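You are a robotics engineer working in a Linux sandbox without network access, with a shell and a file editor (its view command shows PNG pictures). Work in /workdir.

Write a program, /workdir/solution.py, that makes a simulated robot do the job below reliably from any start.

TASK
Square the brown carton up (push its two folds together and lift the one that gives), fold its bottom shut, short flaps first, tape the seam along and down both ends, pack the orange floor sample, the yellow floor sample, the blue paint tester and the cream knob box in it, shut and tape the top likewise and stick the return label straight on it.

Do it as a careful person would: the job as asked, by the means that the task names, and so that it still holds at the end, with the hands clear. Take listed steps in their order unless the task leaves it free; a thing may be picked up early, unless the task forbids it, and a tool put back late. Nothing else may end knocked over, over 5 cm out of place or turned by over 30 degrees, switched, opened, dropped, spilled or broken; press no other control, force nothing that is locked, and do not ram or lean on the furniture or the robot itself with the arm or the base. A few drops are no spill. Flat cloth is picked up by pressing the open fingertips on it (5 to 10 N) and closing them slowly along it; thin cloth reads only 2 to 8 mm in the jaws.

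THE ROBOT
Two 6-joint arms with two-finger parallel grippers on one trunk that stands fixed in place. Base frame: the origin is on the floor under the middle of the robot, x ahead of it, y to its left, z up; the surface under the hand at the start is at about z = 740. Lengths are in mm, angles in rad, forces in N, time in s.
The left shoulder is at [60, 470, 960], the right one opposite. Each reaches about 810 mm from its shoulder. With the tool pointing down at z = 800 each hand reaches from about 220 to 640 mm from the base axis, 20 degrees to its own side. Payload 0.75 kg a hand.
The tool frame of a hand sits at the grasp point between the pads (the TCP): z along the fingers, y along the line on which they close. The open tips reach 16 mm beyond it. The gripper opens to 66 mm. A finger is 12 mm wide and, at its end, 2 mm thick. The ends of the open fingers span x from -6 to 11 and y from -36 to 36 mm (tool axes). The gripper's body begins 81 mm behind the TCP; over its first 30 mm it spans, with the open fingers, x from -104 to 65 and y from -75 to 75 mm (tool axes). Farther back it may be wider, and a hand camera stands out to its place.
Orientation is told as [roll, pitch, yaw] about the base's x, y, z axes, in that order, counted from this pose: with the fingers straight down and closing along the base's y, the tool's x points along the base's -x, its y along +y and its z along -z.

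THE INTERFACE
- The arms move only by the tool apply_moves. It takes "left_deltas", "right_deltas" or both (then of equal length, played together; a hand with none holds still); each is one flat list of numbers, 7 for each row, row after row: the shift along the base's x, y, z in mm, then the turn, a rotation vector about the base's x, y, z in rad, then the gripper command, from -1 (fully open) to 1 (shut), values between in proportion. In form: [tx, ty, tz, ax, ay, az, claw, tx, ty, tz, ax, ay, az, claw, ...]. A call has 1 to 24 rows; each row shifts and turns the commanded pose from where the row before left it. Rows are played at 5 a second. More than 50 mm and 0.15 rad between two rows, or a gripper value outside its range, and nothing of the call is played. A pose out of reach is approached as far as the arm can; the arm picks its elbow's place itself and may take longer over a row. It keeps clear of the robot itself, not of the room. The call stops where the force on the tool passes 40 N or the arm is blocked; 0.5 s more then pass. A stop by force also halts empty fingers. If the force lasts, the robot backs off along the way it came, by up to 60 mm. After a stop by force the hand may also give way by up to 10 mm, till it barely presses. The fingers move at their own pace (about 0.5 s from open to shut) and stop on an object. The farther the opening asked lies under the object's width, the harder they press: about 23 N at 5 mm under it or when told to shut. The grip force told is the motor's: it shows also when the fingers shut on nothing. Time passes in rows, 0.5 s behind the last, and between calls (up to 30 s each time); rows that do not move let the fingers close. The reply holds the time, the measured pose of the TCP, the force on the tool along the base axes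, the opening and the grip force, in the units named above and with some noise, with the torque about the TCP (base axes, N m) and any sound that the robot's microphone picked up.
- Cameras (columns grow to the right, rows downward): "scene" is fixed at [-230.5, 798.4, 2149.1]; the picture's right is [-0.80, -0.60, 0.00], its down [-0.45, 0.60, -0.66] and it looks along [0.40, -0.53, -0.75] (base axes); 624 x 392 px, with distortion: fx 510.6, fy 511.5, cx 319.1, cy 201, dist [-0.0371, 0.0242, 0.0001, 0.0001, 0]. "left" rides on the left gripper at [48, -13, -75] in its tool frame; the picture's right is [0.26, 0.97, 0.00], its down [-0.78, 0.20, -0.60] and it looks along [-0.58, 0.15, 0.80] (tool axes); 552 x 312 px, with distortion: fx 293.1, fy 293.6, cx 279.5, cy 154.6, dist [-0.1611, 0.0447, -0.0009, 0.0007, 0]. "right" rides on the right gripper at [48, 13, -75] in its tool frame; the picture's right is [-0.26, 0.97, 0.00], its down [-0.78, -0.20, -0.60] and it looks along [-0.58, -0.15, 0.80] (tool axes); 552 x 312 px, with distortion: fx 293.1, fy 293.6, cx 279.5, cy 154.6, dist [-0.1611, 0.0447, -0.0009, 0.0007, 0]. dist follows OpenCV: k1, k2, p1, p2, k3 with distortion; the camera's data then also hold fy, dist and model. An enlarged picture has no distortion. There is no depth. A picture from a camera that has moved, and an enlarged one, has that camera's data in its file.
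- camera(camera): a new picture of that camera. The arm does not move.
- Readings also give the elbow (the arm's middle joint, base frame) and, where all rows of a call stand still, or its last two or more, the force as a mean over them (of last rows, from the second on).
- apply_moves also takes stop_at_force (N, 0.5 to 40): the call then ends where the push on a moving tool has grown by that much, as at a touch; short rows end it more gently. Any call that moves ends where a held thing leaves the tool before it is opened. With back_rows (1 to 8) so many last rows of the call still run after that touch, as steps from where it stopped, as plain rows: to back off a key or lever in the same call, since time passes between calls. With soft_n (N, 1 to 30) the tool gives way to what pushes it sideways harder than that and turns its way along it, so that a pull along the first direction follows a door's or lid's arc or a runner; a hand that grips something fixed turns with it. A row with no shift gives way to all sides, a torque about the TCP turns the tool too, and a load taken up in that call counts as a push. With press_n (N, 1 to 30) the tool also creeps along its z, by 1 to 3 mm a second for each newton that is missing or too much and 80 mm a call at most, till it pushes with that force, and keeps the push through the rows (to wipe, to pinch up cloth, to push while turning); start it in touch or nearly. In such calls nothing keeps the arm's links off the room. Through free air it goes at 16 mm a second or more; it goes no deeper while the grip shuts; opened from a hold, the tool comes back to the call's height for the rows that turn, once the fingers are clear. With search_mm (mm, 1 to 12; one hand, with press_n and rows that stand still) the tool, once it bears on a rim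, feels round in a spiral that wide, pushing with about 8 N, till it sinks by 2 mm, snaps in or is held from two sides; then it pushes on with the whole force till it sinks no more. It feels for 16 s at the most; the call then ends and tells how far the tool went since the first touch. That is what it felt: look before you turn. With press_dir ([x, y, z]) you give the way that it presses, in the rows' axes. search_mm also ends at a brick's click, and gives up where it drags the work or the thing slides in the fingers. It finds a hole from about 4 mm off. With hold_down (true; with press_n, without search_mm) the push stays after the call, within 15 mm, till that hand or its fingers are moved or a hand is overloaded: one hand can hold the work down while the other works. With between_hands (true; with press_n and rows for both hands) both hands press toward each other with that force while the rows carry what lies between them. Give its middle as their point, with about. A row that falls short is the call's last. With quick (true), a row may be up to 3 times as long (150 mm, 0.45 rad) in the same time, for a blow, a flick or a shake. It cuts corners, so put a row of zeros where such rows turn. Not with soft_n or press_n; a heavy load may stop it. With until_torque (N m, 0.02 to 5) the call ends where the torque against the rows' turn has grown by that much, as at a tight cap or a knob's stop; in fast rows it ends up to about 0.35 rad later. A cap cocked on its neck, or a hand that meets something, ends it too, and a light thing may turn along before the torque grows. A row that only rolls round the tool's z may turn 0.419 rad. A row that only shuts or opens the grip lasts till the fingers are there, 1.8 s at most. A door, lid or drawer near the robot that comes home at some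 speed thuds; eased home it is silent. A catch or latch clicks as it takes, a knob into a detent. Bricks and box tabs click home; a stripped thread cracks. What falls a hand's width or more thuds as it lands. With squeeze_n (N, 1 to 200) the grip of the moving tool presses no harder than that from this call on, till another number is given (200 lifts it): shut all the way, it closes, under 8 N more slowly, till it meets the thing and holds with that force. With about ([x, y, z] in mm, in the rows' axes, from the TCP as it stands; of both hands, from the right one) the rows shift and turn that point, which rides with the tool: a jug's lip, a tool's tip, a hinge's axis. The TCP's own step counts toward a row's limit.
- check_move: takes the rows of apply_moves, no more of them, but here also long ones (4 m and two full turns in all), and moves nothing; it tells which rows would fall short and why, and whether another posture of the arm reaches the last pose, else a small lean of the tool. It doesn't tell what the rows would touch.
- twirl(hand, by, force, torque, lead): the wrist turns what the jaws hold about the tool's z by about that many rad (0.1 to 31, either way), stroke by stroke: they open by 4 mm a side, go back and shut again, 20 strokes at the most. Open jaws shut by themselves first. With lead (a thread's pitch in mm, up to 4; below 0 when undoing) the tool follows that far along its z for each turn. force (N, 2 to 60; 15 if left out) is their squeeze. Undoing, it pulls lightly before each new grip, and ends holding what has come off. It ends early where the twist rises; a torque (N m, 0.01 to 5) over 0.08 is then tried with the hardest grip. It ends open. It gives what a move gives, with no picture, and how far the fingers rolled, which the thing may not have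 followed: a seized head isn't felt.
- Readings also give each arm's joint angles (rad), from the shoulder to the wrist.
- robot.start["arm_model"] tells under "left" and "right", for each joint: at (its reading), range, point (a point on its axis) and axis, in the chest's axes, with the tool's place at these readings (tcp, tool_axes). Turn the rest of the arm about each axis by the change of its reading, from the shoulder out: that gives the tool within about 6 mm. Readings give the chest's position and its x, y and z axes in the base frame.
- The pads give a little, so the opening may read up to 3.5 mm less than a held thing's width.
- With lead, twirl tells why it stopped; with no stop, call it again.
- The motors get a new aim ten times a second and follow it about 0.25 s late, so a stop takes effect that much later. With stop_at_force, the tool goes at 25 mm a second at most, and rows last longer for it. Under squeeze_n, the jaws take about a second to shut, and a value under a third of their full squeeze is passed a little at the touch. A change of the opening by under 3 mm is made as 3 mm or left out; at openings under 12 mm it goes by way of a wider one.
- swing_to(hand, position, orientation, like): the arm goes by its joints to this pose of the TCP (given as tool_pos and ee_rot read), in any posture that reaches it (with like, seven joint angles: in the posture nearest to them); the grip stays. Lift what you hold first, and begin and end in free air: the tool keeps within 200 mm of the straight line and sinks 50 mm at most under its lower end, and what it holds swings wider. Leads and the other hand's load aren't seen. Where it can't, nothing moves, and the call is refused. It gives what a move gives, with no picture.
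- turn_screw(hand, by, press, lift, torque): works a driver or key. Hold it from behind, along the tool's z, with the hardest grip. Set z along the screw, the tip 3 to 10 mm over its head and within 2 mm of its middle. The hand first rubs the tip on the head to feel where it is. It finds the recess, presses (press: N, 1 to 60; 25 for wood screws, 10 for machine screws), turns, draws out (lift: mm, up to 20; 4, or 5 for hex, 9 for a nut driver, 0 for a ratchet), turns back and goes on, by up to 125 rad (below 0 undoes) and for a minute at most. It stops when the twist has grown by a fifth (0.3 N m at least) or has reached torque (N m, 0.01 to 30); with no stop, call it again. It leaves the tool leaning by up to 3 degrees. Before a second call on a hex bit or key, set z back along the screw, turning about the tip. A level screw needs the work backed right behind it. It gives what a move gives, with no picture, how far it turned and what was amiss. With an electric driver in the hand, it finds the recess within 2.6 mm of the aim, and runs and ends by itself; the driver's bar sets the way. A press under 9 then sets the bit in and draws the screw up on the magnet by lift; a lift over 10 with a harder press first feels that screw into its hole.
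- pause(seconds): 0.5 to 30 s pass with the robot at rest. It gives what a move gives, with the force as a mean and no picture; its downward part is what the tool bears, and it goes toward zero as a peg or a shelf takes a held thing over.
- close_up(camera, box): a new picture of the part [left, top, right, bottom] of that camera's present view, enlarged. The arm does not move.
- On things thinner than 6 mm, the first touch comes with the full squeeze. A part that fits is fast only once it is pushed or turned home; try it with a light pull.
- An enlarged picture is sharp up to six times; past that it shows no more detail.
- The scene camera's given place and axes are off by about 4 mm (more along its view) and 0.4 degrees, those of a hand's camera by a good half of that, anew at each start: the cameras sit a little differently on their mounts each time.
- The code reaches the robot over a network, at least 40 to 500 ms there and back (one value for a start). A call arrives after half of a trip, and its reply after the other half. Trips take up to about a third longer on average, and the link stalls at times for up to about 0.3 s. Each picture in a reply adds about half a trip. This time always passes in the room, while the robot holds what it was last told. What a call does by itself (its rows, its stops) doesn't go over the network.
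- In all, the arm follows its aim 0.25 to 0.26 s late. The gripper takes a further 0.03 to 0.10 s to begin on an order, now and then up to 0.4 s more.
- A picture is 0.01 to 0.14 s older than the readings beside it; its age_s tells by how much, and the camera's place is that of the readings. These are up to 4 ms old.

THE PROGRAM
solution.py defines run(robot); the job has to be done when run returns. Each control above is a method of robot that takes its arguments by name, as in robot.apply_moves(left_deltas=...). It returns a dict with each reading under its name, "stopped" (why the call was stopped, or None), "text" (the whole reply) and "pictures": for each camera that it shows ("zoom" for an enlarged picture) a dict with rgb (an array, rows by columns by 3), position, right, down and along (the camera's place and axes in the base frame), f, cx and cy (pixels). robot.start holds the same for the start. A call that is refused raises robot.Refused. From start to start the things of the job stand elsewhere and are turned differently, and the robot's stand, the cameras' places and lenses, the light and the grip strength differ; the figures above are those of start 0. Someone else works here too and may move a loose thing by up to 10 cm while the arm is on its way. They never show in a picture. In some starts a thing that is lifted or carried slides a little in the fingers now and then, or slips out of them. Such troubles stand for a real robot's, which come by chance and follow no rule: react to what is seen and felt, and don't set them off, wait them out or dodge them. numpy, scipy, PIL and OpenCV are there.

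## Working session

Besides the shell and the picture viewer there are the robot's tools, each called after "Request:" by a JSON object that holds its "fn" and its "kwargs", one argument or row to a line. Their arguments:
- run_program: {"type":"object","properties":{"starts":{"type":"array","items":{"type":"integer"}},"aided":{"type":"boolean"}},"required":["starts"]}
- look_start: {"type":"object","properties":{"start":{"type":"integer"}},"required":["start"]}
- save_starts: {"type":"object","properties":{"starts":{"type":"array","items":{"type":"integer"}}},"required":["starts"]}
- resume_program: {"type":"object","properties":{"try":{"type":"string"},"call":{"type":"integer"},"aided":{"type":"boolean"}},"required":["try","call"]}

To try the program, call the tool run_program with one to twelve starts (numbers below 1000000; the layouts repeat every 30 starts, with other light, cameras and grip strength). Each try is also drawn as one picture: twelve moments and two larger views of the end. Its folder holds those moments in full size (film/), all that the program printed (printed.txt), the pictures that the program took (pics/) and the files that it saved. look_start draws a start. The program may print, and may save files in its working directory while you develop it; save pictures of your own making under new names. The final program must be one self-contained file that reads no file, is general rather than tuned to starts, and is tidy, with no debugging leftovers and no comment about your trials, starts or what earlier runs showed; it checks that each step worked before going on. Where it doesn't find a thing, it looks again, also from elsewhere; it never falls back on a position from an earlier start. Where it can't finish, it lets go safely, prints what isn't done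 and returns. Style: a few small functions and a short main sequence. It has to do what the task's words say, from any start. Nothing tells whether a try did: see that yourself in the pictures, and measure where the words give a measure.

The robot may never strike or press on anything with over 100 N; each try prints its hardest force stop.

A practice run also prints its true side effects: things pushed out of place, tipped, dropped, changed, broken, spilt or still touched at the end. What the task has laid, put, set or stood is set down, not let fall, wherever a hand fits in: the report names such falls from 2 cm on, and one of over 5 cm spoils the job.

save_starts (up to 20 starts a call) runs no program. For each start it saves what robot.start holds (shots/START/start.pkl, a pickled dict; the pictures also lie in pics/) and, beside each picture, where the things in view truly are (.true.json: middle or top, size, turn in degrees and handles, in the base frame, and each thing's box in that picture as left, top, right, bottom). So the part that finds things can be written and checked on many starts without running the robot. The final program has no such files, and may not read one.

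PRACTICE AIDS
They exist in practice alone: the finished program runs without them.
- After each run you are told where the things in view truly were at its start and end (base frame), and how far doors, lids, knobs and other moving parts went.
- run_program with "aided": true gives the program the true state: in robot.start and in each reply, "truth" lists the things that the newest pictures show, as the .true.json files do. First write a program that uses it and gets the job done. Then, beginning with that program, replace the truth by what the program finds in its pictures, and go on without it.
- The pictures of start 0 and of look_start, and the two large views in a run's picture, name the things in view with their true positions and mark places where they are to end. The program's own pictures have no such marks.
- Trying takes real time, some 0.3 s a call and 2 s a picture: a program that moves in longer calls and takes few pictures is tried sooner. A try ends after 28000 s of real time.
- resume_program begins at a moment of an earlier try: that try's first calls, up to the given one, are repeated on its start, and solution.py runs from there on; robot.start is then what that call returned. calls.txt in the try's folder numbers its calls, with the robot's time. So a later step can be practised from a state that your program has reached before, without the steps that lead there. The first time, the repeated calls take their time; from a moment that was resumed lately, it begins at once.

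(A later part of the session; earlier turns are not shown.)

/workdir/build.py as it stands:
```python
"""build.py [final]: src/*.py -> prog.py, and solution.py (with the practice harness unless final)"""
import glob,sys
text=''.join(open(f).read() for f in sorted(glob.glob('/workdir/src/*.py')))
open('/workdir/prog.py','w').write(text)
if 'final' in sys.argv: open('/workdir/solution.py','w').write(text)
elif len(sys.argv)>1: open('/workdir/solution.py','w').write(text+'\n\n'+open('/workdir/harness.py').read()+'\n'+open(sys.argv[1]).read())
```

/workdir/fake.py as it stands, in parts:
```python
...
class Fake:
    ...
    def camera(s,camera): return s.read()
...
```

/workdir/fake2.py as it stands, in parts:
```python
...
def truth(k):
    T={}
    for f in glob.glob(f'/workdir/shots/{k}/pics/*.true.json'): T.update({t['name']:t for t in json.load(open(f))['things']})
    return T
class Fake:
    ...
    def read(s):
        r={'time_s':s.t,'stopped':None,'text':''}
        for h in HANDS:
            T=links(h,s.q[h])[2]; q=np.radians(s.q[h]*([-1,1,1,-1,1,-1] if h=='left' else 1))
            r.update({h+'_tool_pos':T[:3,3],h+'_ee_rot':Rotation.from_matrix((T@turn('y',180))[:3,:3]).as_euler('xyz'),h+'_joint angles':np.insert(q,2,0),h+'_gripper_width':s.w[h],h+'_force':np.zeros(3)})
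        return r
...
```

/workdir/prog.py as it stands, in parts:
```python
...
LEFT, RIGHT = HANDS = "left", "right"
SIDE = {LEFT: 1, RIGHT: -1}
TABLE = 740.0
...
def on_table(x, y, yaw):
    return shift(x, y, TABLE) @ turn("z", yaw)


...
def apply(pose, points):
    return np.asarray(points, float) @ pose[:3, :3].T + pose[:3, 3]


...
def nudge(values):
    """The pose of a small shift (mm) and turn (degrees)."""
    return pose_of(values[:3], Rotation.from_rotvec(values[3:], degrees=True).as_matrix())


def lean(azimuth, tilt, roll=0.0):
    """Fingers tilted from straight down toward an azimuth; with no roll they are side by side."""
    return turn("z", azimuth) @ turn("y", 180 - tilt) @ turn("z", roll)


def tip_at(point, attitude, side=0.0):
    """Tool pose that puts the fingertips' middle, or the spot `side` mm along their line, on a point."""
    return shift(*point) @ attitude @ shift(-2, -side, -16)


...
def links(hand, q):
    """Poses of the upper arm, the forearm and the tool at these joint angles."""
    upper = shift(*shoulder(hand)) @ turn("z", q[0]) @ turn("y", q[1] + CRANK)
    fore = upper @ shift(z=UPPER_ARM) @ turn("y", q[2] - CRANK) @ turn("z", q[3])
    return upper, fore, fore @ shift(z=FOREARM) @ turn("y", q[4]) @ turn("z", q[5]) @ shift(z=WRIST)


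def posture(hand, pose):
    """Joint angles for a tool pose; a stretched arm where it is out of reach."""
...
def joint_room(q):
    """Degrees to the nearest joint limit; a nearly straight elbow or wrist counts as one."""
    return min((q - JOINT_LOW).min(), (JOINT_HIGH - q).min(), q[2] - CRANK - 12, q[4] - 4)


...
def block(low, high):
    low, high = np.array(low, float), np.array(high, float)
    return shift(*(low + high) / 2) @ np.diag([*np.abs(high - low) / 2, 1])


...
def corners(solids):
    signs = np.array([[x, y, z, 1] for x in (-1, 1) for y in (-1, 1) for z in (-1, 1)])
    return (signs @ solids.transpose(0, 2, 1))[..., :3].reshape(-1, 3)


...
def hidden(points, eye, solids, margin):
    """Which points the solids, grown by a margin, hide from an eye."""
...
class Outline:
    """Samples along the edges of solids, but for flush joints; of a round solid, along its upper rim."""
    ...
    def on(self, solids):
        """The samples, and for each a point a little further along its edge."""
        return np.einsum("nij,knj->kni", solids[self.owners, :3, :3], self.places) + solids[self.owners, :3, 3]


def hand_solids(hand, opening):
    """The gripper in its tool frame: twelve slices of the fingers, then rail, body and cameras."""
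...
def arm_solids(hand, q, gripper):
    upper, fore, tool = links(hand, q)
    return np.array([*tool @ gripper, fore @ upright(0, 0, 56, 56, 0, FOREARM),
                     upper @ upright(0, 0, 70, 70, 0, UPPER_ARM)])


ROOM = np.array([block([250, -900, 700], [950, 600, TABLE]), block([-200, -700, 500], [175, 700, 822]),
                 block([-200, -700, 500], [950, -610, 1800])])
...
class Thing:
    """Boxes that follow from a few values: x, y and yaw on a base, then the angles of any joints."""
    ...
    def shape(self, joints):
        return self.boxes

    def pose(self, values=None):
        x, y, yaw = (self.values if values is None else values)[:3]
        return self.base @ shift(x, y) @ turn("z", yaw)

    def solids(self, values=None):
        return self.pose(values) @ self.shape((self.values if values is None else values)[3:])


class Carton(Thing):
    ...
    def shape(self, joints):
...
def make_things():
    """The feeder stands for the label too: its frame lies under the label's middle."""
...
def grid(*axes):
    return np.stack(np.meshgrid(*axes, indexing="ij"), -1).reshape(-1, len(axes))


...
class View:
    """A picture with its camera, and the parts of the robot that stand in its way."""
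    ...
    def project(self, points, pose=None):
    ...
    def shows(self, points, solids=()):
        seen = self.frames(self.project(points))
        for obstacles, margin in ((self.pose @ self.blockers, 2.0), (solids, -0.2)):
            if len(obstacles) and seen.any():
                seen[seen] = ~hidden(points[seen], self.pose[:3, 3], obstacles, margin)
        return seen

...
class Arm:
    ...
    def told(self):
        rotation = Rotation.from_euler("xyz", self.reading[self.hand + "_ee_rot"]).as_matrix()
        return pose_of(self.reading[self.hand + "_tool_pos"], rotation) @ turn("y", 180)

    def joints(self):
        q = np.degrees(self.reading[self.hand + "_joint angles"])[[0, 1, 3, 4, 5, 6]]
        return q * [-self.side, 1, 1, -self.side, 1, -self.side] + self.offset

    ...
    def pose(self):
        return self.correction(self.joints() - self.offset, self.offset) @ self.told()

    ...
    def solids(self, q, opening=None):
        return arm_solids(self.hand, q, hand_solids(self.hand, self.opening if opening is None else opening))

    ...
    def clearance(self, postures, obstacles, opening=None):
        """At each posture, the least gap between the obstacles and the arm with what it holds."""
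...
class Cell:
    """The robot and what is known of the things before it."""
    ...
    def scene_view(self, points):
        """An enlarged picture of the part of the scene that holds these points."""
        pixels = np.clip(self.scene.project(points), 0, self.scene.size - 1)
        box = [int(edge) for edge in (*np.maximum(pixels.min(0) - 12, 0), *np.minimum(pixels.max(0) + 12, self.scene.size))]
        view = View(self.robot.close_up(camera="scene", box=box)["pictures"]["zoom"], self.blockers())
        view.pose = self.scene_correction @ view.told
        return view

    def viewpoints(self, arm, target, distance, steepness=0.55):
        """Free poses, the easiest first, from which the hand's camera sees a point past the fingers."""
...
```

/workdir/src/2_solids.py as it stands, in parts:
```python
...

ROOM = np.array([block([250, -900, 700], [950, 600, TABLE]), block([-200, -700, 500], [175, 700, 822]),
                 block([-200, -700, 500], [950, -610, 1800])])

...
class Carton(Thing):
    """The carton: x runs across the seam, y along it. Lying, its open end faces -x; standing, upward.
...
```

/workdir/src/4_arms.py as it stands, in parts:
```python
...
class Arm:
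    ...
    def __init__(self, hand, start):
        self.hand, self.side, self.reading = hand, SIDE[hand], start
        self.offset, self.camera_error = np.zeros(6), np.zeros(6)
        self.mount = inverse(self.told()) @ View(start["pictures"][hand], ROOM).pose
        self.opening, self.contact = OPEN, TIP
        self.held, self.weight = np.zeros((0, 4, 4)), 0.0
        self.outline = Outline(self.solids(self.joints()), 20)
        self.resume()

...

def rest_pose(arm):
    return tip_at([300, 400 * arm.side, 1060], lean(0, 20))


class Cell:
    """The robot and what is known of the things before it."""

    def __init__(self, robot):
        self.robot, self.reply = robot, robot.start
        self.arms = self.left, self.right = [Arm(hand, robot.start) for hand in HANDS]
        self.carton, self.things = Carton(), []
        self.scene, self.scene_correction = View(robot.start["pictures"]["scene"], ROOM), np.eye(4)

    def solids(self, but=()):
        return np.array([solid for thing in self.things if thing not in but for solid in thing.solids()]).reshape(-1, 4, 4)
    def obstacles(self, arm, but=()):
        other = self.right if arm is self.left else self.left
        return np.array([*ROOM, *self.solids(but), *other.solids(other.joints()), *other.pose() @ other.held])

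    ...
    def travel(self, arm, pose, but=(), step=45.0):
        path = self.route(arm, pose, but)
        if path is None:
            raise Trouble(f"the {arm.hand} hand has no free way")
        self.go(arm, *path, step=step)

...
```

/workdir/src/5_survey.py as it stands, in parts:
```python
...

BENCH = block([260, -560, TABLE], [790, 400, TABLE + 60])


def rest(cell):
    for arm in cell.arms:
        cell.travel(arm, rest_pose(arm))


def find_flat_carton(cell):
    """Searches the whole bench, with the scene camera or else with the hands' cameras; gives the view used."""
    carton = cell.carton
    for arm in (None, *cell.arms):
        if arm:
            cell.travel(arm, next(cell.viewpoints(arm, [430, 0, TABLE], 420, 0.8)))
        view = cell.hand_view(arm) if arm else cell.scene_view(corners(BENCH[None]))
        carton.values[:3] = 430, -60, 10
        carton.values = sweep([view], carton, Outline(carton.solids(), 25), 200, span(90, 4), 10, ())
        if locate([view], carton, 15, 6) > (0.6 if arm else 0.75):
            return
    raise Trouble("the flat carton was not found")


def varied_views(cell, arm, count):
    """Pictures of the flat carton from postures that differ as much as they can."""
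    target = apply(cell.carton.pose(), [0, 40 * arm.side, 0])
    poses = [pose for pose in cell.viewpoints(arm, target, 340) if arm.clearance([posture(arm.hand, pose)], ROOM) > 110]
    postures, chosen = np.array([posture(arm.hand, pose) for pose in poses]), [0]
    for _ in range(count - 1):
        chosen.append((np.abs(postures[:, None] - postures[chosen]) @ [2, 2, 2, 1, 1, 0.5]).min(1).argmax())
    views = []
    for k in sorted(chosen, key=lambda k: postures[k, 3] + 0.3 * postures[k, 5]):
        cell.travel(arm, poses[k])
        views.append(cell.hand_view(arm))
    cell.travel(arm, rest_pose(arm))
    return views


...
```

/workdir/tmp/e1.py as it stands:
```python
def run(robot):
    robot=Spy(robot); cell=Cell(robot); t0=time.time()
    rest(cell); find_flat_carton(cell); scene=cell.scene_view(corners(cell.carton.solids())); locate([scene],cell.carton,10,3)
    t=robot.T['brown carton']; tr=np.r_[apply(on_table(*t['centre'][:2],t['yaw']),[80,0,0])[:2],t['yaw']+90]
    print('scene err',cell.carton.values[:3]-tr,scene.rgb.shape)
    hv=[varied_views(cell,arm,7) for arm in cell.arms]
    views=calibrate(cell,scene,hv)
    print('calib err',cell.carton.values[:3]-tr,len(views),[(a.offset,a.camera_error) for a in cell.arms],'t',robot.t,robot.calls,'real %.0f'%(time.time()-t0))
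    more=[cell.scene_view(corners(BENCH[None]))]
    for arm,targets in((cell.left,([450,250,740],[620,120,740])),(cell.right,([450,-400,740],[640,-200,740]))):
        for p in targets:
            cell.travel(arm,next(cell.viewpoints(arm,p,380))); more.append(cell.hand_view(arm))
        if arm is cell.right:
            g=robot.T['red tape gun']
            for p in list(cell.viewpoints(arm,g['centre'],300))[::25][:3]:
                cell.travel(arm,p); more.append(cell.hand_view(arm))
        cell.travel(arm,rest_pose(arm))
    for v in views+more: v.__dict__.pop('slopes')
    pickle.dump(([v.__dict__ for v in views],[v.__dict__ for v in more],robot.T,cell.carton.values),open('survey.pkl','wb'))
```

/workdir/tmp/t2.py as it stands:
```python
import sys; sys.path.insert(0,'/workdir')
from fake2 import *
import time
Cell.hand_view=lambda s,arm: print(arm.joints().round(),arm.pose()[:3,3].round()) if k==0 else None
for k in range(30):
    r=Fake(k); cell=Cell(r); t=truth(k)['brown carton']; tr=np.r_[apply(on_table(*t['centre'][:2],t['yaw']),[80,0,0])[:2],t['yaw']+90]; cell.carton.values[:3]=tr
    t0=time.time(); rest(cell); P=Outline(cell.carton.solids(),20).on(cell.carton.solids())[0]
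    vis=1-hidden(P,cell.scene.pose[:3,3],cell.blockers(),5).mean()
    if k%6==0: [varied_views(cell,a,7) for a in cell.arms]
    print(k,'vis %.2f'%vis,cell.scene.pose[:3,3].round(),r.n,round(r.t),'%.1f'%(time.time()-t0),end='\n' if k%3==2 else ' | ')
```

```bash
cd /workdir && python3 - <<'E'
import re
p='src/5_survey.py'; s=open(p).read()
s=s.replace('''BENCH = block([260, -560, TABLE], [790, 400, TABLE + 60])''','''BENCH = block([260, -560, 0], [790, 400, 75])''')
s=s.replace('''    poses = [pose for pose in cell.viewpoints(arm, target, 340) if arm.clearance([posture(arm.hand, pose)], ROOM) > 110]
''','''    poses = list(cell.viewpoints(arm, target, 340))
''')
s=s.replace('cell.scene_view(corners(BENCH[None]))','cell.scene_view(corners(cell.solids()))')
open(p,'w').write(s)
p='tmp/e1.py'; s=open(p).read()
s=s.replace("rest(cell); find","cell.things=[Thing('bench',[BENCH])]; rest(cell); find").replace('corners(BENCH[None])','corners(cell.solids())'); open(p,'w').write(s)
p='tmp/t2.py'; s=open(p).read()
s=s.replace("rest(cell);","cell.things=[Thing('bench',[BENCH])]; rest(cell);").replace('k==0','k==-1'); open(p,'w').write(s)
E
python3 build.py tmp/e1.py; python3 tmp/t2.py
```

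```text
0 vis 1.00 [-230.  798. 2149.] 27 109 0.6 | 1 vis 0.36 [ 168.  936. 1564.] 2 9 0.0 | 2 vis 0.94 [ 262. -438. 1595.] 2 8 0.0
3 vis 0.76 [ 315.  616. 1460.] 2 9 0.0 | 4 vis 0.44 [-235. 1236. 1906.] 2 9 0.1 | 5 vis 0.12 [ 213.  694. 1460.] 2 9 0.0Traceback (most recent call last):
  File "/workdir/tmp/t2.py", line 7, in <module>
    t0=time.time(); cell.things=[Thing('bench',[BENCH])]; rest(cell); P=Outline(cell.carton.solids(),20).on(cell.carton.solids())[0]
                                                          ~~~~^^^^^^
  File "/workdir/prog.py", line 686, in rest
    cell.travel(arm, rest_pose(arm))
    ~~~~~~~~~~~^^^^^^^^^^^^^^^^^^^^^
  File "/workdir/prog.py", line 642, in travel
    raise Trouble(f"the {arm.hand} hand has no free way")
prog.Trouble: the right hand has no free way
```

```bash
cd /workdir && cat > tmp/t3.py <<'E'
import sys; sys.path.insert(0,'/workdir')
from fake2 import *
D=[]
for k in range(30):
    r=Fake(k); cell=Cell(r); t=truth(k)['brown carton']; cell.carton.values[:3]=np.r_[apply(on_table(*t['centre'][:2],t['yaw']),[80,0,0])[:2],t['yaw']+90]
    D.append((cell.scene.pose[:3,3],Outline(cell.carton.solids(),30).on(cell.carton.solids())[0]))
    print(k,cell.scene.pose[:3,3].round(),round(corners(cell.right.solids(cell.right.joints()))[:,1].min()),end='\n' if k%5==4 else ' | ')
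for h in HANDS:
  R=[]
  for x,y,z,az,tl in grid((250,330,420,500),(300,400,480,600,720),(900,1000,1100),(-30,0,40),(10,40,70)):
    P=tip_at([x,y*SIDE[h],z],lean(az*SIDE[h],tl)); q=posture(h,P); S=arm_solids(h,q,hand_solids(h,66))
    if joint_room(q)<8 or (h==RIGHT and corners(S)[:,1].min()<-570): continue
    v=[1-hidden(p,e,S[[0,1,10,11,12,13,14,17,18]],5).mean() for e,p in D]; R.append((round(np.mean(v),2),round(min(v),2),x,y,z,az,tl,q.round()))
  for r in sorted(R,key=lambda r:-r[0])[:6]: print(h,*r)
E
python3 tmp/t3.py
```

```text
0 [-230.  798. 2149.] -518 | 1 [ 168.  936. 1564.] -516 | 2 [ 262. -438. 1595.] -515 | 3 [ 315.  616. 1460.] -518 | 4 [-235. 1236. 1906.] -510
5 [ 213.  694. 1460.] -511 | 6 [-570.  818. 1881.] -748 | 7 [  18.  426. 1557.] -782 | 8 [ 228.  471. 1586.] -517 | 9 [ 247.  779. 1407.] -513
10 [  64.  349. 1679.] -716 | 11 [ -71. -687. 1623.] -749 | 12 [ 222.  733. 1544.] -514 | 13 [ 189.  990. 1676.] -511 | 14 [ 240. -504. 1531.] -510
15 [  -3.  981. 1551.] -511 | 16 [ 117. 1073. 1585.] -513 | 17 [-992. 1062. 2207.] -514 | 18 [ 218. -679. 1566.] -518 | 19 [ 103.  576. 1596.] -512
20 [  21. 1069. 1534.] -510 | 21 [ 248.  914. 1142.] -515 | 22 [ 329.  478. 1672.] -516 | 23 [-132. 1083. 1586.] -507 | 24 [ 221.  809. 1390.] -511
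25 [ 308.  790. 1369.] -509 | 26 [ 320.  781. 1443.] -511 | 27 [ 195.  689. 1344.] -516 | 28 [ 151. 1021. 1563.] -514 | 29 [ 113. 1067. 1601.] -512
left 0.99 0.67 250 720 900 -30 70 [ 88.  22. 120. -56.  89. 148.]
left 0.98 0.53 250 720 900 0 70 [ 93.  11. 142. -78.  73. 152.]
left 0.97 0.51 250 600 900 -30 70 [ 86.   9. 146. -58.  82. 157.]
left 0.97 0.62 250 600 900 0 40 [ 68. -30. 157. -52.  49. 103.]
left 0.97 0.71 250 600 1000 0 70 [ 95. -34. 158. -70.  83. 123.]
left 0.97 0.5 250 720 1000 -30 70 [ 88.   9. 116. -58.  99. 133.]
right 0.99 0.78 250 300 900 40 70 [ 83.  17. 131. -52.  89. 154.]
right 0.99 0.62 250 300 1000 40 70 [ 83.   1. 127. -53. 102. 138.]
right 0.99 0.58 250 400 1000 40 70 [ 80. -17. 146. -55.  99. 137.]
right 0.99 0.73 250 480 900 -30 10 [-10. -32. 148.   8.  56. -44.]
right 0.99 0.78 250 480 900 0 10 [ -4. -33. 149.   1.  54.  -4.]
right 0.99 0.73 250 480 900 40 10 [  5. -31. 148.  -8.  56.  49.]
```

```bash
cd /workdir && python3 - <<'E'
p='src/2_solids.py'; s=open(p).read()
s=s.replace('''ROOM = np.array([block([250, -900, 700], [950, 600, TABLE]), block([-200, -700, 500], [175, 700, 822]),
                 block([-200, -700, 500], [950, -610, 1800])])''','''FURNITURE = np.array([block([250, -900, 700], [950, 600, TABLE]), block([-200, -700, 500], [175, 700, 822])])''')
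open(p,'w').write(s)
p='src/4_arms.py'; s=open(p).read()
s=s.replace('"pictures"][hand], ROOM)','"pictures"][hand], FURNITURE)').replace('["scene"], ROOM)','["scene"], FURNITURE)')
s=s.replace('''        return np.array([*ROOM, *self.solids(but),''','''        wall = block([-200, self.wall - 100, 500], [950, self.wall, 1800])
        return np.array([*FURNITURE, wall, *self.solids(but),''')
s=s.replace('''        self.carton, self.things = Carton(), []
''','''        self.carton, self.things = Carton(), []
        self.wall = min(-610, corners(self.right.solids(self.right.joints()))[:, 1].min() - 40)
''')
s=s.replace('''def rest_pose(arm):
    return tip_at([300, 400 * arm.side, 1060], lean(0, 20))
''','''def rest_pose(arm):
    return tip_at([300, 400 * arm.side, 1060], lean(0, 20))


def tucked_pose(arm):
    """Out of the scene camera's way."""
    return tip_at([260, 495 + 25 * arm.side, 900] * np.array([1, arm.side, 1]), lean(0, 10))
''')
open(p,'w').write(s)
p='src/5_survey.py'; s=open(p).read()
s=s.replace('''def rest(cell):
    for arm in cell.arms:
        cell.travel(arm, rest_pose(arm))''','''def rest(cell, pose=rest_pose):
    for arm in cell.arms:
        cell.travel(arm, pose(arm))''')
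open(p,'w').write(s)
for p in('tmp/e1.py','tmp/t2.py'):
    s=open(p).read(); s=s.replace('rest(cell);','rest(cell,tucked_pose);').replace(",cell.scene.pose[:3,3].round(),r.n",",r.n").replace('k%3==2','k%6==5'); open(p,'w').write(s)
E
python3 build.py tmp/e1.py; python3 tmp/t2.py
```

```text
0 vis 1.00 28 108 0.5 | 1 vis 0.97 2 10 0.1 | 2 vis 1.00 2 9 0.0 | 3 vis 1.00 3 10 0.1 | 4 vis 0.57 3 10 0.1 | 5 vis 1.00 3 11 0.1
6 vis 1.00 30 115 0.5 | 7 vis 1.00 2 9 0.0 | 8 vis 1.00 3 11 0.1 | 9 vis 0.98 2 9 0.0 | 10 vis 1.00 2 9 0.0 | 11 vis 0.76 3 11 0.1
12 vis 1.00 26 112 0.6 | 13 vis 0.98 3 11 0.1 | 14 vis 1.00 3 11 0.1 | 15 vis 0.52 3 11 0.1 | 16 vis 0.76 2 10 0.0 | 17 vis 0.84 2 9 0.0
18 vis 0.86 28 117 0.6 | 19 vis 1.00 2 10 0.0 | 20 vis 0.36 3 10 0.0 | 21 vis 0.47 2 9 0.0 | 22 vis 1.00 2 10 0.0 | 23 vis 0.24 3 10 0.0
24 vis 0.95 29 117 0.5 | 25 vis 0.96 3 11 0.1 | 26 vis 1.00 3 11 0.1 | 27 vis 0.90 2 10 0.1 | 28 vis 0.84 2 10 0.1 | 29 vis 0.77 2 10 0.1
```

```bash
cd /workdir && python3 - <<'E'
p='src/4_arms.py'; s=open(p).read()
s=s[:s.index('\n\ndef tucked_pose')]+s[s.index('\n\nclass Cell'):]
open(p,'w').write(s)
p='src/5_survey.py'; s=open(p).read()
s=s.replace('''def rest(cell, pose=rest_pose):
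    for arm in cell.arms:
        cell.travel(arm, pose(arm))''','''def rest(cell):
    for arm in cell.arms:
        cell.travel(arm, rest_pose(arm))


def step_aside(cell, points):
    """Parks the arms where they hide the fewest of these points from the scene camera."""
    for arm in cell.arms:
        poses = [tip_at([260, y * arm.side, z], lean(0, tilt))
                 for y, z, tilt in grid((380, 470, 600), (900, 1000, 1100), (10, 40, 70))]
        options = [(hidden(points, cell.scene.pose[:3, 3], arm.solids(q), 10).sum(), k)
                   for k, q in enumerate(posture(arm.hand, pose) for pose in poses)
                   if joint_room(q) > 8 and arm.clearance([q], cell.obstacles(arm)) > 30]
        cell.travel(arm, poses[min(options)[1]])''')
s=s.replace('''    carton = cell.carton
    for arm in (None''','''    carton = cell.carton
    step_aside(cell, grid(range(280, 600, 40), range(-280, 200, 40), [TABLE]))
    for arm in (None''')
open(p,'w').write(s)
p='tmp/e1.py'; s=open(p).read(); s=s.replace('rest(cell,tucked_pose);',''); s=s.replace(";  find","; find"); open(p,'w').write(s)
p='tmp/t2.py'; s=open(p).read(); s=s.replace('rest(cell,tucked_pose);','step_aside(cell, grid(range(280, 600, 40), range(-280, 200, 40), [TABLE]));'); open(p,'w').write(s)
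E
python3 build.py tmp/e1.py; python3 tmp/t2.py
```

```text
0 vis 1.00 28 112 0.6 | 1 vis 1.00 3 14 0.1 | 2 vis 1.00 2 8 0.1 | 3 vis 1.00 3 11 0.1 | 4 vis 0.88 4 14 0.1 | 5 vis 1.00 3 12 0.1
6 vis 1.00 31 123 0.6 | 7 vis 1.00 3 10 0.1 | 8 vis 1.00 3 11 0.1 | 9 vis 1.00 2 10 0.1 | 10 vis 1.00 2 10 0.1 | 11 vis 0.90 2 8 0.1
12 vis 1.00 27 117 0.6 | 13 vis 1.00 2 10 0.1 | 14 vis 1.00 3 10 0.1 | 15 vis 1.00 4 15 0.1 | 16 vis 1.00 3 13 0.1 | 17 vis 0.98 2 8 0.1
18 vis 0.86 28 120 0.6 | 19 vis 1.00 2 9 0.1 | 20 vis 0.99 4 14 0.1 | 21 vis 1.00 2 8 0.1 | 22 vis 1.00 2 8 0.1 | 23 vis 0.88 3 10 0.1
24 vis 1.00 29 120 0.6 | 25 vis 1.00 3 11 0.1 | 26 vis 0.96 3 11 0.1 | 27 vis 1.00 3 12 0.1 | 28 vis 1.00 3 14 0.1 | 29 vis 1.00 3 12 0.1
```

Request:
{"fn": "run_program", "kwargs": {
  "starts": [31,32,41,53],
  "aided": true
}}

```text
start 31: the program ran to its end; ended at 161 s after 61 calls; force stops 0; side effects: none; picture: runs/076_start31/film.png
truly, at the start (base frame, mm): brown carton middle [428.0, -30.0, 742.0], turned -90.0 degrees; orange floor sample middle [305.0, 145.0, 750.0], turned 135.0 degrees; brown carton inside top [383.0, -30.0, 823.0], turned -90.0 degrees; yellow floor sample middle [416.0, 175.0, 750.0], turned -92.0 degrees; blue paint tester middle [616.0, -33.0, 760.0], turned -165.0 degrees; cream knob box middle [618.0, 197.0, 759.0], turned 0.0 degrees; return label middle [648.0, -300.0, 815.0], turned -90.0 degrees; brown carton back bottom flap middle [337.0, -190.0, 751.0], turned to 0.0 degrees (shut 90.0, open 0.0); brown carton front bottom flap middle [337.0, -30.0, 742.0], turned to 0.0 degrees (shut 90.0, open 0.0); brown carton left bottom flap middle [341.0, 0.0, 748.0], turned to 0.0 degrees (shut 90.0, open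 0.0); brown carton right bottom flap middle [341.0, -220.0, 745.0], turned to -0.0 degrees (shut 90.0, open 0.0); brown carton back wall middle [428.0, -190.0, 751.0], turned to 178.0 degrees (shut 90.0, open 0.0); brown carton left wall middle [428.0, 0.0, 748.0], turned to 2.0 degrees (shut 90.0, open 0.0); brown carton right wall middle [428.0, -220.0, 745.0], turned to 2.0 degrees (shut 90.0, open 0.0); brown carton back top flap middle [519.0, -190.0, 751.0], turned to 0.0 degrees (shut 90.0, open 0.0); brown carton front top flap middle [519.0, -30.0, 742.0], turned to 0.0 degrees (shut 90.0, open 0.0)
truly, at the end (base frame, mm): brown carton middle [428.0, -30.0, 742.0], turned -90.0 degrees; orange floor sample middle [305.0, 145.0, 750.0], turned 135.0 degrees; brown carton inside top [383.0, -30.0, 823.0], turned -90.0 degrees; yellow floor sample middle [416.0, 175.0, 750.0], turned -92.0 degrees; blue paint tester middle [616.0, -33.0, 760.0], turned -165.0 degrees; cream knob box middle [618.0, 197.0, 759.0], turned 0.0 degrees; return label middle [648.0, -300.0, 815.0], turned -90.0 degrees; red tape gun middle [452.0, -418.0, 769.0], turned 5.0 degrees; brown carton right bottom flap middle [341.0, -220.0, 745.0], turned to -0.0 degrees (shut 90.0, open 0.0); brown carton back bottom flap middle [337.0, -190.0, 751.0], turned to 0.0 degrees (shut 90.0, open 0.0); brown carton right wall middle [428.0, -220.0, 745.0], turned to 2.0 degrees (shut 90.0, open 0.0); brown carton back wall middle [428.0, -190.0, 751.0], turned to 178.0 degrees (shut 90.0, open 0.0); brown carton right top flap middle [515.0, -220.0, 745.0], turned to -0.0 degrees (shut 90.0, open 0.0)
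truly, parts that move: brown carton back bottom flap turns from 90 (shut) to 0 (open) degrees: 0 at the start, 0 to 0 on the way, 0 at the end; brown carton front bottom flap turns from 90 (shut) to 0 (open) degrees: 0 at the start, 0 to 0 on the way, 0 at the end; brown carton left bottom flap turns from 90 (shut) to 0 (open) degrees: 0 at the start, 0 to 0 on the way, 0 at the end; brown carton right bottom flap turns from 90 (shut) to 0 (open) degrees: -0 at the start, -0 to -0 on the way, -0 at the end; brown carton back wall turns from 90 (shut) to 0 (open) degrees: 178 at the start, 178 to 178 on the way, 178 at the end; brown carton left wall turns from 90 (shut) to 0 (open) degrees: 2 at the start, 2 to 2 on the way, 2 at the end; brown carton right wall turns from 90 (shut) to 0 (open) degrees: 2 at the start, 2 to 2 on the way, 2 at the end; brown carton back top flap turns from 90 (shut) to 0 (open) degrees: 0 at the start, 0 to 0 on the way, 0 at the end
scene err [-8.4 -1.2  0. ] (388, 624, 3)
calib err [6.  5.  0.1] 15 [(array([ 0.2,  0.4, -0.5,  1.1, -0. ,  2.1]), array([-2.1,  2.6, -2. , -0.2, -0.2, -0.1])), (array([ 1. ,  0.5, -0.4, -0.7, -2.8, -3.3]), array([ 0.8, -0.8,  5.1,  0.1, -0.1, -0.1]))] t 126.0 44 real 64

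start 32: the program ran to its end; ended at 157 s after 60 calls; force stops 0; side effects: none; picture: runs/076_start32/film.png
truly, at the start (base frame, mm): brown carton middle [422.0, 14.0, 742.0], turned -82.0 degrees; orange floor sample middle [432.0, 315.0, 750.0], turned 76.0 degrees; brown carton inside top [377.0, 8.0, 823.0], turned -82.0 degrees; yellow floor sample middle [643.0, 111.0, 750.0], turned -83.0 degrees; blue paint tester middle [643.0, 297.0, 760.0], turned -45.0 degrees; cream knob box middle [557.0, 213.0, 759.0], turned -93.0 degrees; return label middle [659.0, -179.0, 815.0], turned -90.0 degrees; brown carton left bottom flap middle [331.0, 32.0, 748.0], turned to 0.0 degrees (shut 90.0, open 0.0); brown carton front bottom flap middle [331.0, 2.0, 742.0], turned to 0.0 degrees (shut 90.0, open 0.0); brown carton back bottom flap middle [353.0, -157.0, 751.0], turned to 0.0 degrees (shut 90.0, open 0.0); brown carton left wall middle [417.0, 44.0, 748.0], turned to 2.0 degrees (shut 90.0, open 0.0); brown carton left top flap middle [504.0, 56.0, 748.0], turned to 0.0 degrees (shut 90.0, open 0.0); brown carton back wall middle [443.0, -144.0, 751.0], turned to 178.0 degrees (shut 90.0, open 0.0); brown carton front top flap middle [512.0, 27.0, 742.0], turned to 0.0 degrees (shut 90.0, open 0.0); brown carton back top flap middle [534.0, -132.0, 751.0], turned to 0.0 degrees (shut 90.0, open 0.0)
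truly, at the end (base frame, mm): brown carton middle [422.0, 14.0, 742.0], turned -82.0 degrees; orange floor sample middle [432.0, 315.0, 750.0], turned 76.0 degrees; brown carton inside top [377.0, 8.0, 823.0], turned -82.0 degrees; yellow floor sample middle [643.0, 111.0, 750.0], turned -83.0 degrees; blue paint tester middle [643.0, 297.0, 760.0], turned -45.0 degrees; cream knob box middle [557.0, 213.0, 759.0], turned -93.0 degrees; return label middle [659.0, -179.0, 815.0], turned -90.0 degrees; red tape gun middle [493.0, -359.0, 769.0], turned -1.0 degrees; brown carton back bottom flap middle [353.0, -157.0, 751.0], turned to 0.0 degrees (shut 90.0, open 0.0); brown carton right wall middle [447.0, -174.0, 745.0], turned to 2.0 degrees (shut 90.0, open 0.0); brown carton back wall middle [443.0, -144.0, 751.0], turned to 178.0 degrees (shut 90.0, open 0.0)
truly, parts that move: brown carton left bottom flap turns from 90 (shut) to 0 (open) degrees: 0 at the start, 0 to 0 on the way, 0 at the end; brown carton front bottom flap turns from 90 (shut) to 0 (open) degrees: 0 at the start, 0 to 0 on the way, 0 at the end; brown carton back bottom flap turns from 90 (shut) to 0 (open) degrees: 0 at the start, 0 to 0 on the way, 0 at the end; brown carton left wall turns from 90 (shut) to 0 (open) degrees: 2 at the start, 2 to 2 on the way, 2 at the end; brown carton left top flap turns from 90 (shut) to 0 (open) degrees: 0 at the start, 0 to 0 on the way, 0 at the end; brown carton back wall turns from 90 (shut) to 0 (open) degrees: 178 at the start, 178 to 178 on the way, 178 at the end; brown carton front top flap turns from 90 (shut) to 0 (open) degrees: 0 at the start, 0 to 0 on the way, 0 at the end; brown carton back top flap turns from 90 (shut) to 0 (open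) degrees: 0 at the start, 0 to 0 on the way, 0 at the end
scene err [ -5.5 -10.8  -0. ] (388, 624, 3)
calib err [-1.  -2.  -0.3] 15 [(array([-0.3,  0.1,  0.2,  0.3, -1.1,  2.8]), array([ 1.2, -1. , -0.5,  0. , -0.1, -0.1])), (array([ 1.8,  1.1, -0.6, -4.9, -1.2,  1.2]), array([ 3.3, -0.4, -3.1,  0. , -0.5, -0.4]))] t 124.0 43 real 62

start 41: the program ran to its end; ended at 166 s after 63 calls; force stops 0; side effects: none; picture: runs/076_start41/film.png
truly, at the start (base frame, mm): brown carton middle [417.0, -47.0, 742.0], turned -94.0 degrees; orange floor sample middle [530.0, 137.0, 750.0], turned -98.0 degrees; brown carton inside top [373.0, -44.0, 823.0], turned -94.0 degrees; yellow floor sample middle [417.0, 195.0, 750.0], turned 90.0 degrees; blue paint tester middle [596.0, -84.0, 760.0], turned -59.0 degrees; cream knob box middle [602.0, -221.0, 759.0], turned -149.0 degrees; return label middle [665.0, -362.0, 815.0], turned -100.0 degrees; brown carton left bottom flap middle [332.0, -11.0, 748.0], turned to 0.0 degrees (shut 90.0, open 0.0); brown carton left wall middle [420.0, -17.0, 748.0], turned to 2.0 degrees (shut 90.0, open 0.0); brown carton front bottom flap middle [326.0, -40.0, 742.0], turned to 0.0 degrees (shut 90.0, open 0.0); brown carton back bottom flap middle [315.0, -200.0, 751.0], turned to 0.0 degrees (shut 90.0, open 0.0); brown carton back wall middle [406.0, -206.0, 751.0], turned to 178.0 degrees (shut 90.0, open 0.0); brown carton left top flap middle [507.0, -23.0, 748.0], turned to 0.0 degrees (shut 90.0, open 0.0); brown carton front top flap middle [509.0, -53.0, 742.0], turned to 0.0 degrees (shut 90.0, open 0.0); brown carton back top flap middle [497.0, -213.0, 751.0], turned to 0.0 degrees (shut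 90.0, open 0.0); red tape gun middle [436.0, -507.0, 769.0], turned 6.0 degrees
truly, at the end (base frame, mm): brown carton middle [417.0, -47.0, 742.0], turned -94.0 degrees; orange floor sample middle [530.0, 137.0, 750.0], turned -98.0 degrees; brown carton inside top [373.0, -44.0, 823.0], turned -94.0 degrees; yellow floor sample middle [417.0, 195.0, 750.0], turned 90.0 degrees; blue paint tester middle [596.0, -84.0, 760.0], turned -59.0 degrees; cream knob box middle [602.0, -221.0, 759.0], turned -149.0 degrees; return label middle [665.0, -362.0, 815.0], turned -100.0 degrees; red tape gun middle [436.0, -507.0, 769.0], turned 6.0 degrees; brown carton back bottom flap middle [315.0, -200.0, 751.0], turned to 0.0 degrees (shut 90.0, open 0.0); brown carton back wall middle [406.0, -206.0, 751.0], turned to 178.0 degrees (shut 90.0, open 0.0); brown carton right top flap middle [491.0, -242.0, 745.0], turned to -0.0 degrees (shut 90.0, open 0.0); brown carton back top flap middle [497.0, -213.0, 751.0], turned to 0.0 degrees (shut 90.0, open 0.0)
truly, parts that move: brown carton left bottom flap turns from 90 (shut) to 0 (open) degrees: 0 at the start, 0 to 0 on the way, 0 at the end; brown carton left wall turns from 90 (shut) to 0 (open) degrees: 2 at the start, 2 to 2 on the way, 2 at the end; brown carton front bottom flap turns from 90 (shut) to 0 (open) degrees: 0 at the start, 0 to 0 on the way, 0 at the end; brown carton back bottom flap turns from 90 (shut) to 0 (open) degrees: 0 at the start, 0 to 0 on the way, 0 at the end; brown carton back wall turns from 90 (shut) to 0 (open) degrees: 178 at the start, 178 to 178 on the way, 178 at the end; brown carton left top flap turns from 90 (shut) to 0 (open) degrees: 0 at the start, 0 to 0 on the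 way, 0 at the end; brown carton front top flap turns from 90 (shut) to 0 (open) degrees: 0 at the start, 0 to 0 on the way, 0 at the end; brown carton back top flap turns from 90 (shut) to 0 (open) degrees: 0 at the start, 0 to 0 on the way, 0 at the end
scene err [ 3.5 -7.4  0.4] (388, 624, 3)
calib err [4.7 3.8 0.1] 15 [(array([-0.7,  0.4, -0.2,  2.6, -0.8, -0.3]), array([ 0.6, -1.1,  3.9,  0. ,  0. , -0. ])), (array([-0.4,  0.1, -0.2,  2.8, -1.2, -4.1]), array([ 0.6, -0.8,  9.4, -0. ,  0.3,  0.2]))] t 131.3 46 real 66

start 53: the program ran to its end; ended at 148 s after 59 calls; force stops 0; side effects: none; picture: runs/076_start53/film.png
truly, at the start (base frame, mm): brown carton middle [435.0, 73.0, 742.0], turned -92.0 degrees; orange floor sample middle [357.0, 414.0, 750.0], turned -80.0 degrees; brown carton inside top [390.0, 75.0, 823.0], turned -92.0 degrees; yellow floor sample middle [640.0, 201.0, 750.0], turned -79.0 degrees; blue paint tester middle [320.0, 249.0, 760.0], turned 48.0 degrees; cream knob box middle [614.0, 321.0, 759.0], turned 30.0 degrees; return label middle [665.0, -200.0, 815.0], turned -78.0 degrees; brown carton back bottom flap middle [338.0, -84.0, 751.0], turned to 0.0 degrees (shut 90.0, open 0.0); brown carton back wall middle [430.0, -87.0, 751.0], turned to 178.0 degrees (shut 90.0, open 0.0); brown carton front bottom flap middle [343.0, 76.0, 742.0], turned to 0.0 degrees (shut 90.0, open 0.0); brown carton left bottom flap middle [348.0, 106.0, 748.0], turned to 0.0 degrees (shut 90.0, open 0.0); brown carton left wall middle [436.0, 103.0, 748.0], turned to 2.0 degrees (shut 90.0, open 0.0); brown carton back top flap middle [521.0, -89.0, 751.0], turned to 0.0 degrees (shut 90.0, open 0.0); brown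 carton front top flap middle [526.0, 70.0, 742.0], turned to 0.0 degrees (shut 90.0, open 0.0); brown carton left top flap middle [523.0, 101.0, 748.0], turned to 0.0 degrees (shut 90.0, open 0.0); red tape gun middle [430.0, -359.0, 769.0], turned 9.0 degrees
truly, at the end (base frame, mm): brown carton middle [435.0, 73.0, 742.0], turned -92.0 degrees; orange floor sample middle [357.0, 414.0, 750.0], turned -80.0 degrees; brown carton inside top [390.0, 75.0, 823.0], turned -92.0 degrees; yellow floor sample middle [640.0, 201.0, 750.0], turned -79.0 degrees; blue paint tester middle [320.0, 249.0, 760.0], turned 48.0 degrees; cream knob box middle [614.0, 321.0, 759.0], turned 30.0 degrees; red tape gun middle [430.0, -359.0, 769.0], turned 9.0 degrees; brown carton left bottom flap middle [348.0, 106.0, 748.0], turned to 0.0 degrees (shut 90.0, open 0.0)
truly, parts that move: brown carton back bottom flap turns from 90 (shut) to 0 (open) degrees: 0 at the start, 0 to 0 on the way, 0 at the end; brown carton back wall turns from 90 (shut) to 0 (open) degrees: 178 at the start, 178 to 178 on the way, 178 at the end; brown carton front bottom flap turns from 90 (shut) to 0 (open) degrees: 0 at the start, 0 to 0 on the way, 0 at the end; brown carton left bottom flap turns from 90 (shut) to 0 (open) degrees: 0 at the start, 0 to 0 on the way, 0 at the end; brown carton left wall turns from 90 (shut) to 0 (open) degrees: 2 at the start, 2 to 2 on the way, 2 at the end; brown carton back top flap turns from 90 (shut) to 0 (open) degrees: 0 at the start, 0 to 0 on the way, 0 at the end; brown carton front top flap turns from 90 (shut) to 0 (open) degrees: 0 at the start, 0 to 0 on the way, 0 at the end; brown carton left top flap turns from 90 (shut) to 0 (open) degrees: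 0 at the start, 0 to 0 on the way, 0 at the end
scene err [12.8  2.4  0.4] (388, 624, 3)
calib err [-0.5  0.7  0.5] 15 [(array([ 0.9, -0.1,  0.5, -2.1, -0.2, -4.2]), array([-0.9, -0.5,  1.6, -0.2, -0.1, -0.1])), (array([ 0.5,  0.4, -0.2, -0.7, -0.6,  0. ]), array([ 0.1, -0.4,  2.3, -0.2,  0. ,  0. ]))] t 111.6 42 real 57
```

```bash
cd /workdir && cat > tmp/sv.py <<'E'
import sys; sys.path.insert(0,'/workdir')
from fake2 import *
def view_of(d):
    v=View.__new__(View); v.__dict__.update(d)
    tone=cv2.GaussianBlur(np.log(v.rgb.astype(np.float32)+25),(0,0),0.7); v.slopes=np.dstack([cv2.Sobel(tone,-1,1,0),cv2.Sobel(tone,-1,0,1)])/8; return v
def load(run):
    a,b,T,c=pickle.load(open(glob.glob(f'/workdir/runs/{run}/survey.pkl')[0],'rb')); return [view_of(d) for d in a],[view_of(d) for d in b],T,c
def draw(v,solids,rounds=(),zoom=1,others=()):
    im=cv2.resize(v.rgb[:,:,::-1],None,fx=zoom,fy=zoom,interpolation=cv2.INTER_CUBIC); P=Outline(solids,5,rounds).on(solids)[0]; P=P[v.shows(P,np.array([*solids,*others]))]
    for u in v.project(P): cv2.circle(im,tuple(int(round(x)) for x in (u+.5)*zoom-.5),1,(0,255,0),-1)
    return im
def sheet(ims,cols,w=552,h=312):
    out=[]
    for im in ims:
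        s=min(w/im.shape[1],h/im.shape[0]); im=cv2.resize(im,None,fx=s,fy=s,interpolation=cv2.INTER_AREA) if s!=1 else im; c=np.zeros((h,w,3),np.uint8); c[:im.shape[0],:im.shape[1]]=im[:h,:w]; out.append(c)
    while len(out)%cols: out.append(out[0]*0)
    cv2.imwrite('/workdir/tmp/a.png',np.vstack([np.hstack(out[i:i+cols]) for i in range(0,len(out),cols)]))
E
cat > tmp/t4.py <<'E'
from sv import *
ims=[]
for run in('076_start31','076_start41'):
    V,M,T,c=load(run)
    for h,vs in(('left',V[1:8]),('right',V[8:15])):
        im=np.median([v.rgb for v in vs],0).astype(np.uint8)[:,:,::-1]; im=(255*(im/255)**0.5).astype(np.uint8); v=vs[0]; tool=links(h,v.joints)[2]
        im=cv2.resize(im,None,fx=3,fy=3,interpolation=cv2.INTER_CUBIC)
        for u in v.project(apply(tool,grid((-4,8),(-35,-33,33,35),(16,))),v.told): cv2.circle(im,tuple(int(round(x)) for x in (u+.5)*3-.5),2,(0,255,0),-1)
        ims.append(im[100:560,380:1330])
sheet(ims,2,950,460)
E
cd tmp; python3 t4.py
```

```text
(no output)
```

View /workdir/tmp/a.png

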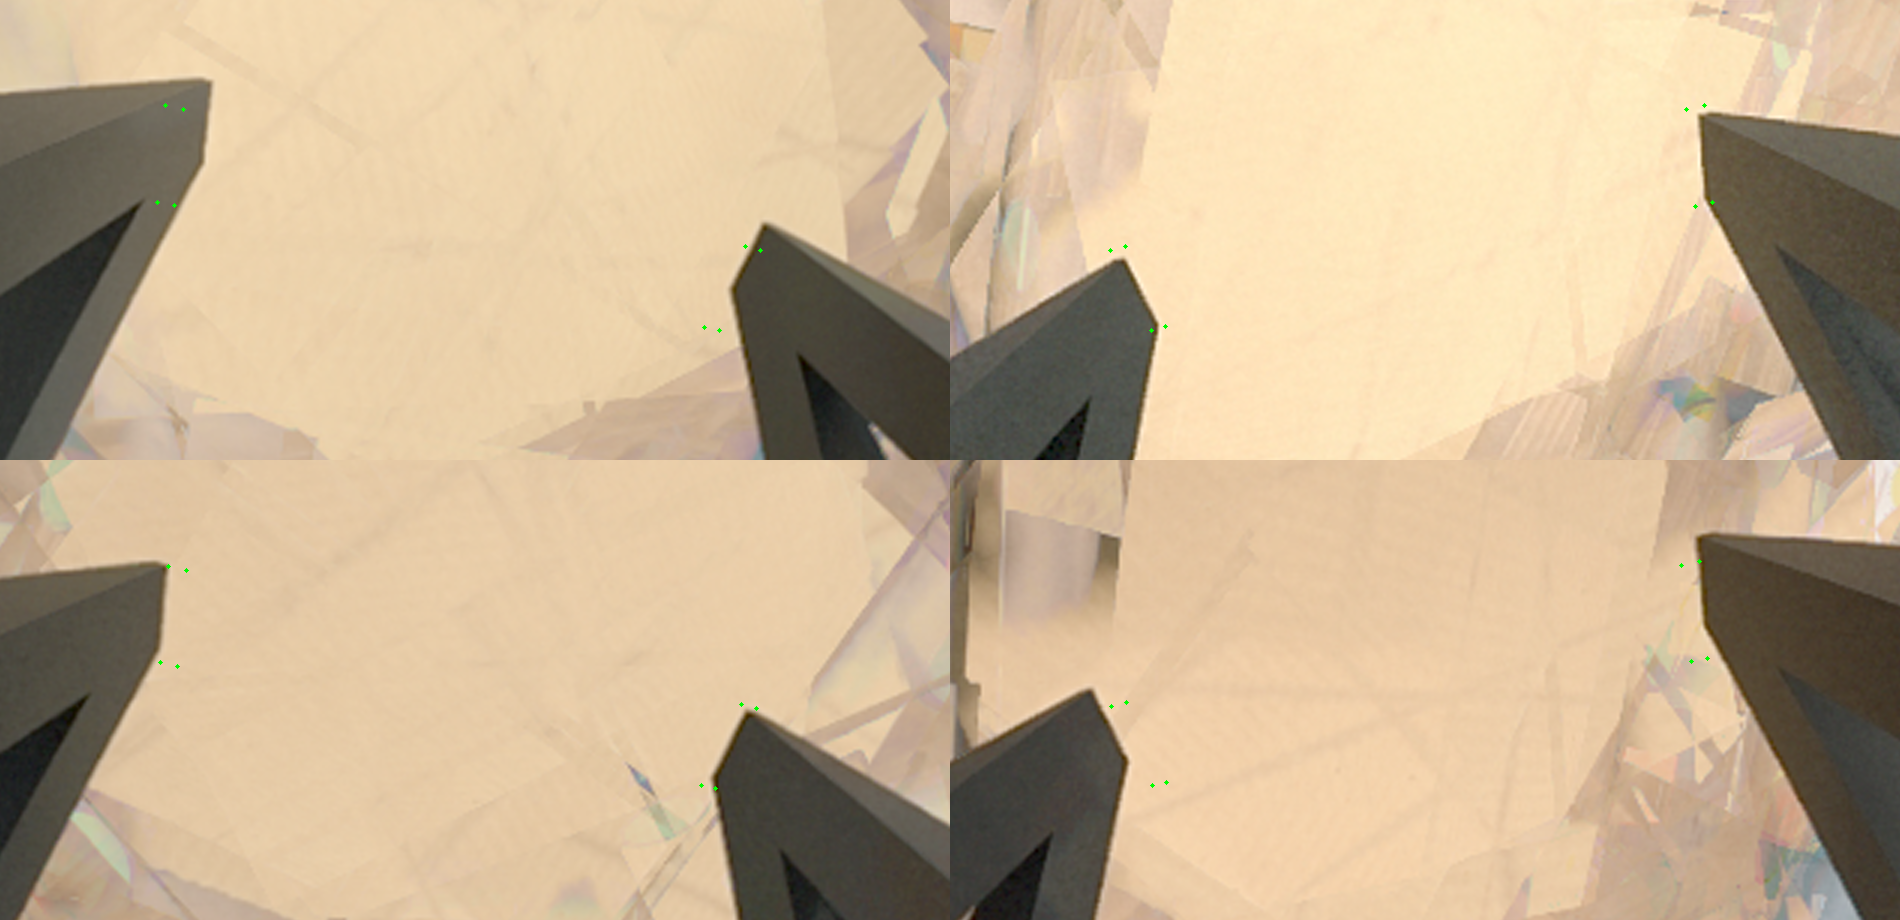

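```bash
cd /workdir/tmp && cat > t5.py <<'E'
from sv import *
from scipy.optimize import least_squares
def tips(vs,tool,P):
    g=np.median([v.rgb for v in vs],0).max(-1); out=[]
    for u in vs[0].project(apply(tool,P),vs[0].told):
        x,y=np.rint(u).astype(int); w=cv2.resize(g[y-22:y+23,x-22:x+23].astype(np.float32),None,fx=4,fy=4,interpolation=cv2.INTER_CUBIC)
        lo,hi=np.percentile(w,[8,70]); pts=(np.argwhere(w<(lo+hi)/2)[:,::-1]+.5)/4-.5+[x-22,y-22]
        out.append(pts[(pts@[0.4*np.sign(280-x),-1]).argmax()])
    return np.array(out)
est={'076_start31':([-2.1,2.6,-2.,-.2,-.2,-.1],[.8,-.8,5.1,.1,-.1,-.1]),'076_start32':([1.2,-1,-.5,0,-.1,-.1],[3.3,-.4,-3.1,0,-.5,-.4]),'076_start41':([.6,-1.1,3.9,0,0,0],[.6,-.8,9.4,0,.3,.2]),'076_start53':([-.9,-.5,1.6,-.2,-.1,-.1],[.1,-.4,2.3,-.2,0,0])}
D=[]
for run,E in est.items():
    V,M,T,c=load(run)
    for h,vs,e in(('left',V[1:8],E[0]),('right',V[8:15],E[1])):
        tool=links(h,vs[0].joints)[2]; D.append((vs[0],tool,tips(vs,tool,[[-4,34,16],[-4,-34,16]]),np.array(e,float)))
def res(p,d,e): return (d[0].project(apply(d[1],[[p[0],p[1],p[2]],[p[0],-p[1],p[2]]]),d[0].told@nudge(e))-d[2]).ravel()
p=least_squares(lambda p:np.concatenate([res(p,d,d[3]) for d in D]),[-4,34,16.]).x; print('corner',p)
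for d in D:
    t=least_squares(lambda t:res(p,d,np.r_[t,d[3][3:]]),d[3][:3]); print('bundle',d[3][:3],'fingers',t.x,'diff',t.x-d[3][:3],'res',np.abs(t.fun).max().round(1))
E
python3 t5.py
```

```text
corner [ 2.7 34.5 20.7]
bundle [-2.1  2.6 -2. ] fingers [-2.3  0.4 -3. ] diff [-0.2 -2.2 -1. ] res 1.2
bundle [ 0.8 -0.8  5.1] fingers [ 0.8 -0.3  3.9] diff [ 0.   0.5 -1.2] res 2.3
bundle [ 1.2 -1.  -0.5] fingers [-0.1  0.2 -0.3] diff [-1.3  1.2  0.2] res 1.5
bundle [ 3.3 -0.4 -3.1] fingers [ 0.8  0.2 -0.2] diff [-2.5  0.6  2.9] res 0.9
bundle [ 0.6 -1.1  3.9] fingers [-0.  -0.8  5.2] diff [-0.6  0.3  1.3] res 2.3
bundle [ 0.6 -0.8  9.4] fingers [ 0.8 -1.3  8.2] diff [ 0.2 -0.5 -1.2] res 3.2
bundle [-0.9 -0.5  1.6] fingers [-1.3 -0.6  1.7] diff [-0.4 -0.1  0.1] res 1.9
bundle [ 0.1 -0.4  2.3] fingers [ 1.3 -0.6  2.1] diff [ 1.2 -0.2 -0.2] res 1.9
```

```bash
cd /workdir/tmp && cat > t6.py <<'E'
from sv import *
ims=[]
def crop(v,th,z):
    im=draw(v,th.solids(),th.rounds,z); u=v.project(corners(th.solids())); a=np.maximum((u.min(0)-10)*z,0).astype(int); b=((u.max(0)+10)*z).astype(int); return im[a[1]:b[1],a[0]:b[0]]
for run in('076_start32','076_start53'):
    V,M,T,c=load(run); th=make_things(); g=T['red tape gun']; th[1].values[:]=*g['centre'][:2],g['yaw']; l=T['return label']; th[0].values[:]=*l['centre'][:2],l['yaw']+90
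    ims+=[crop(v,th[1],3) for v in (M[3],M[5],M[6],M[7])]+[crop(M[4],th[0],4),crop(M[0],th[1],4)]
sheet([i for i in ims if i.size],4,480,420)
E
python3 t6.py
```

```text
(no output)
```

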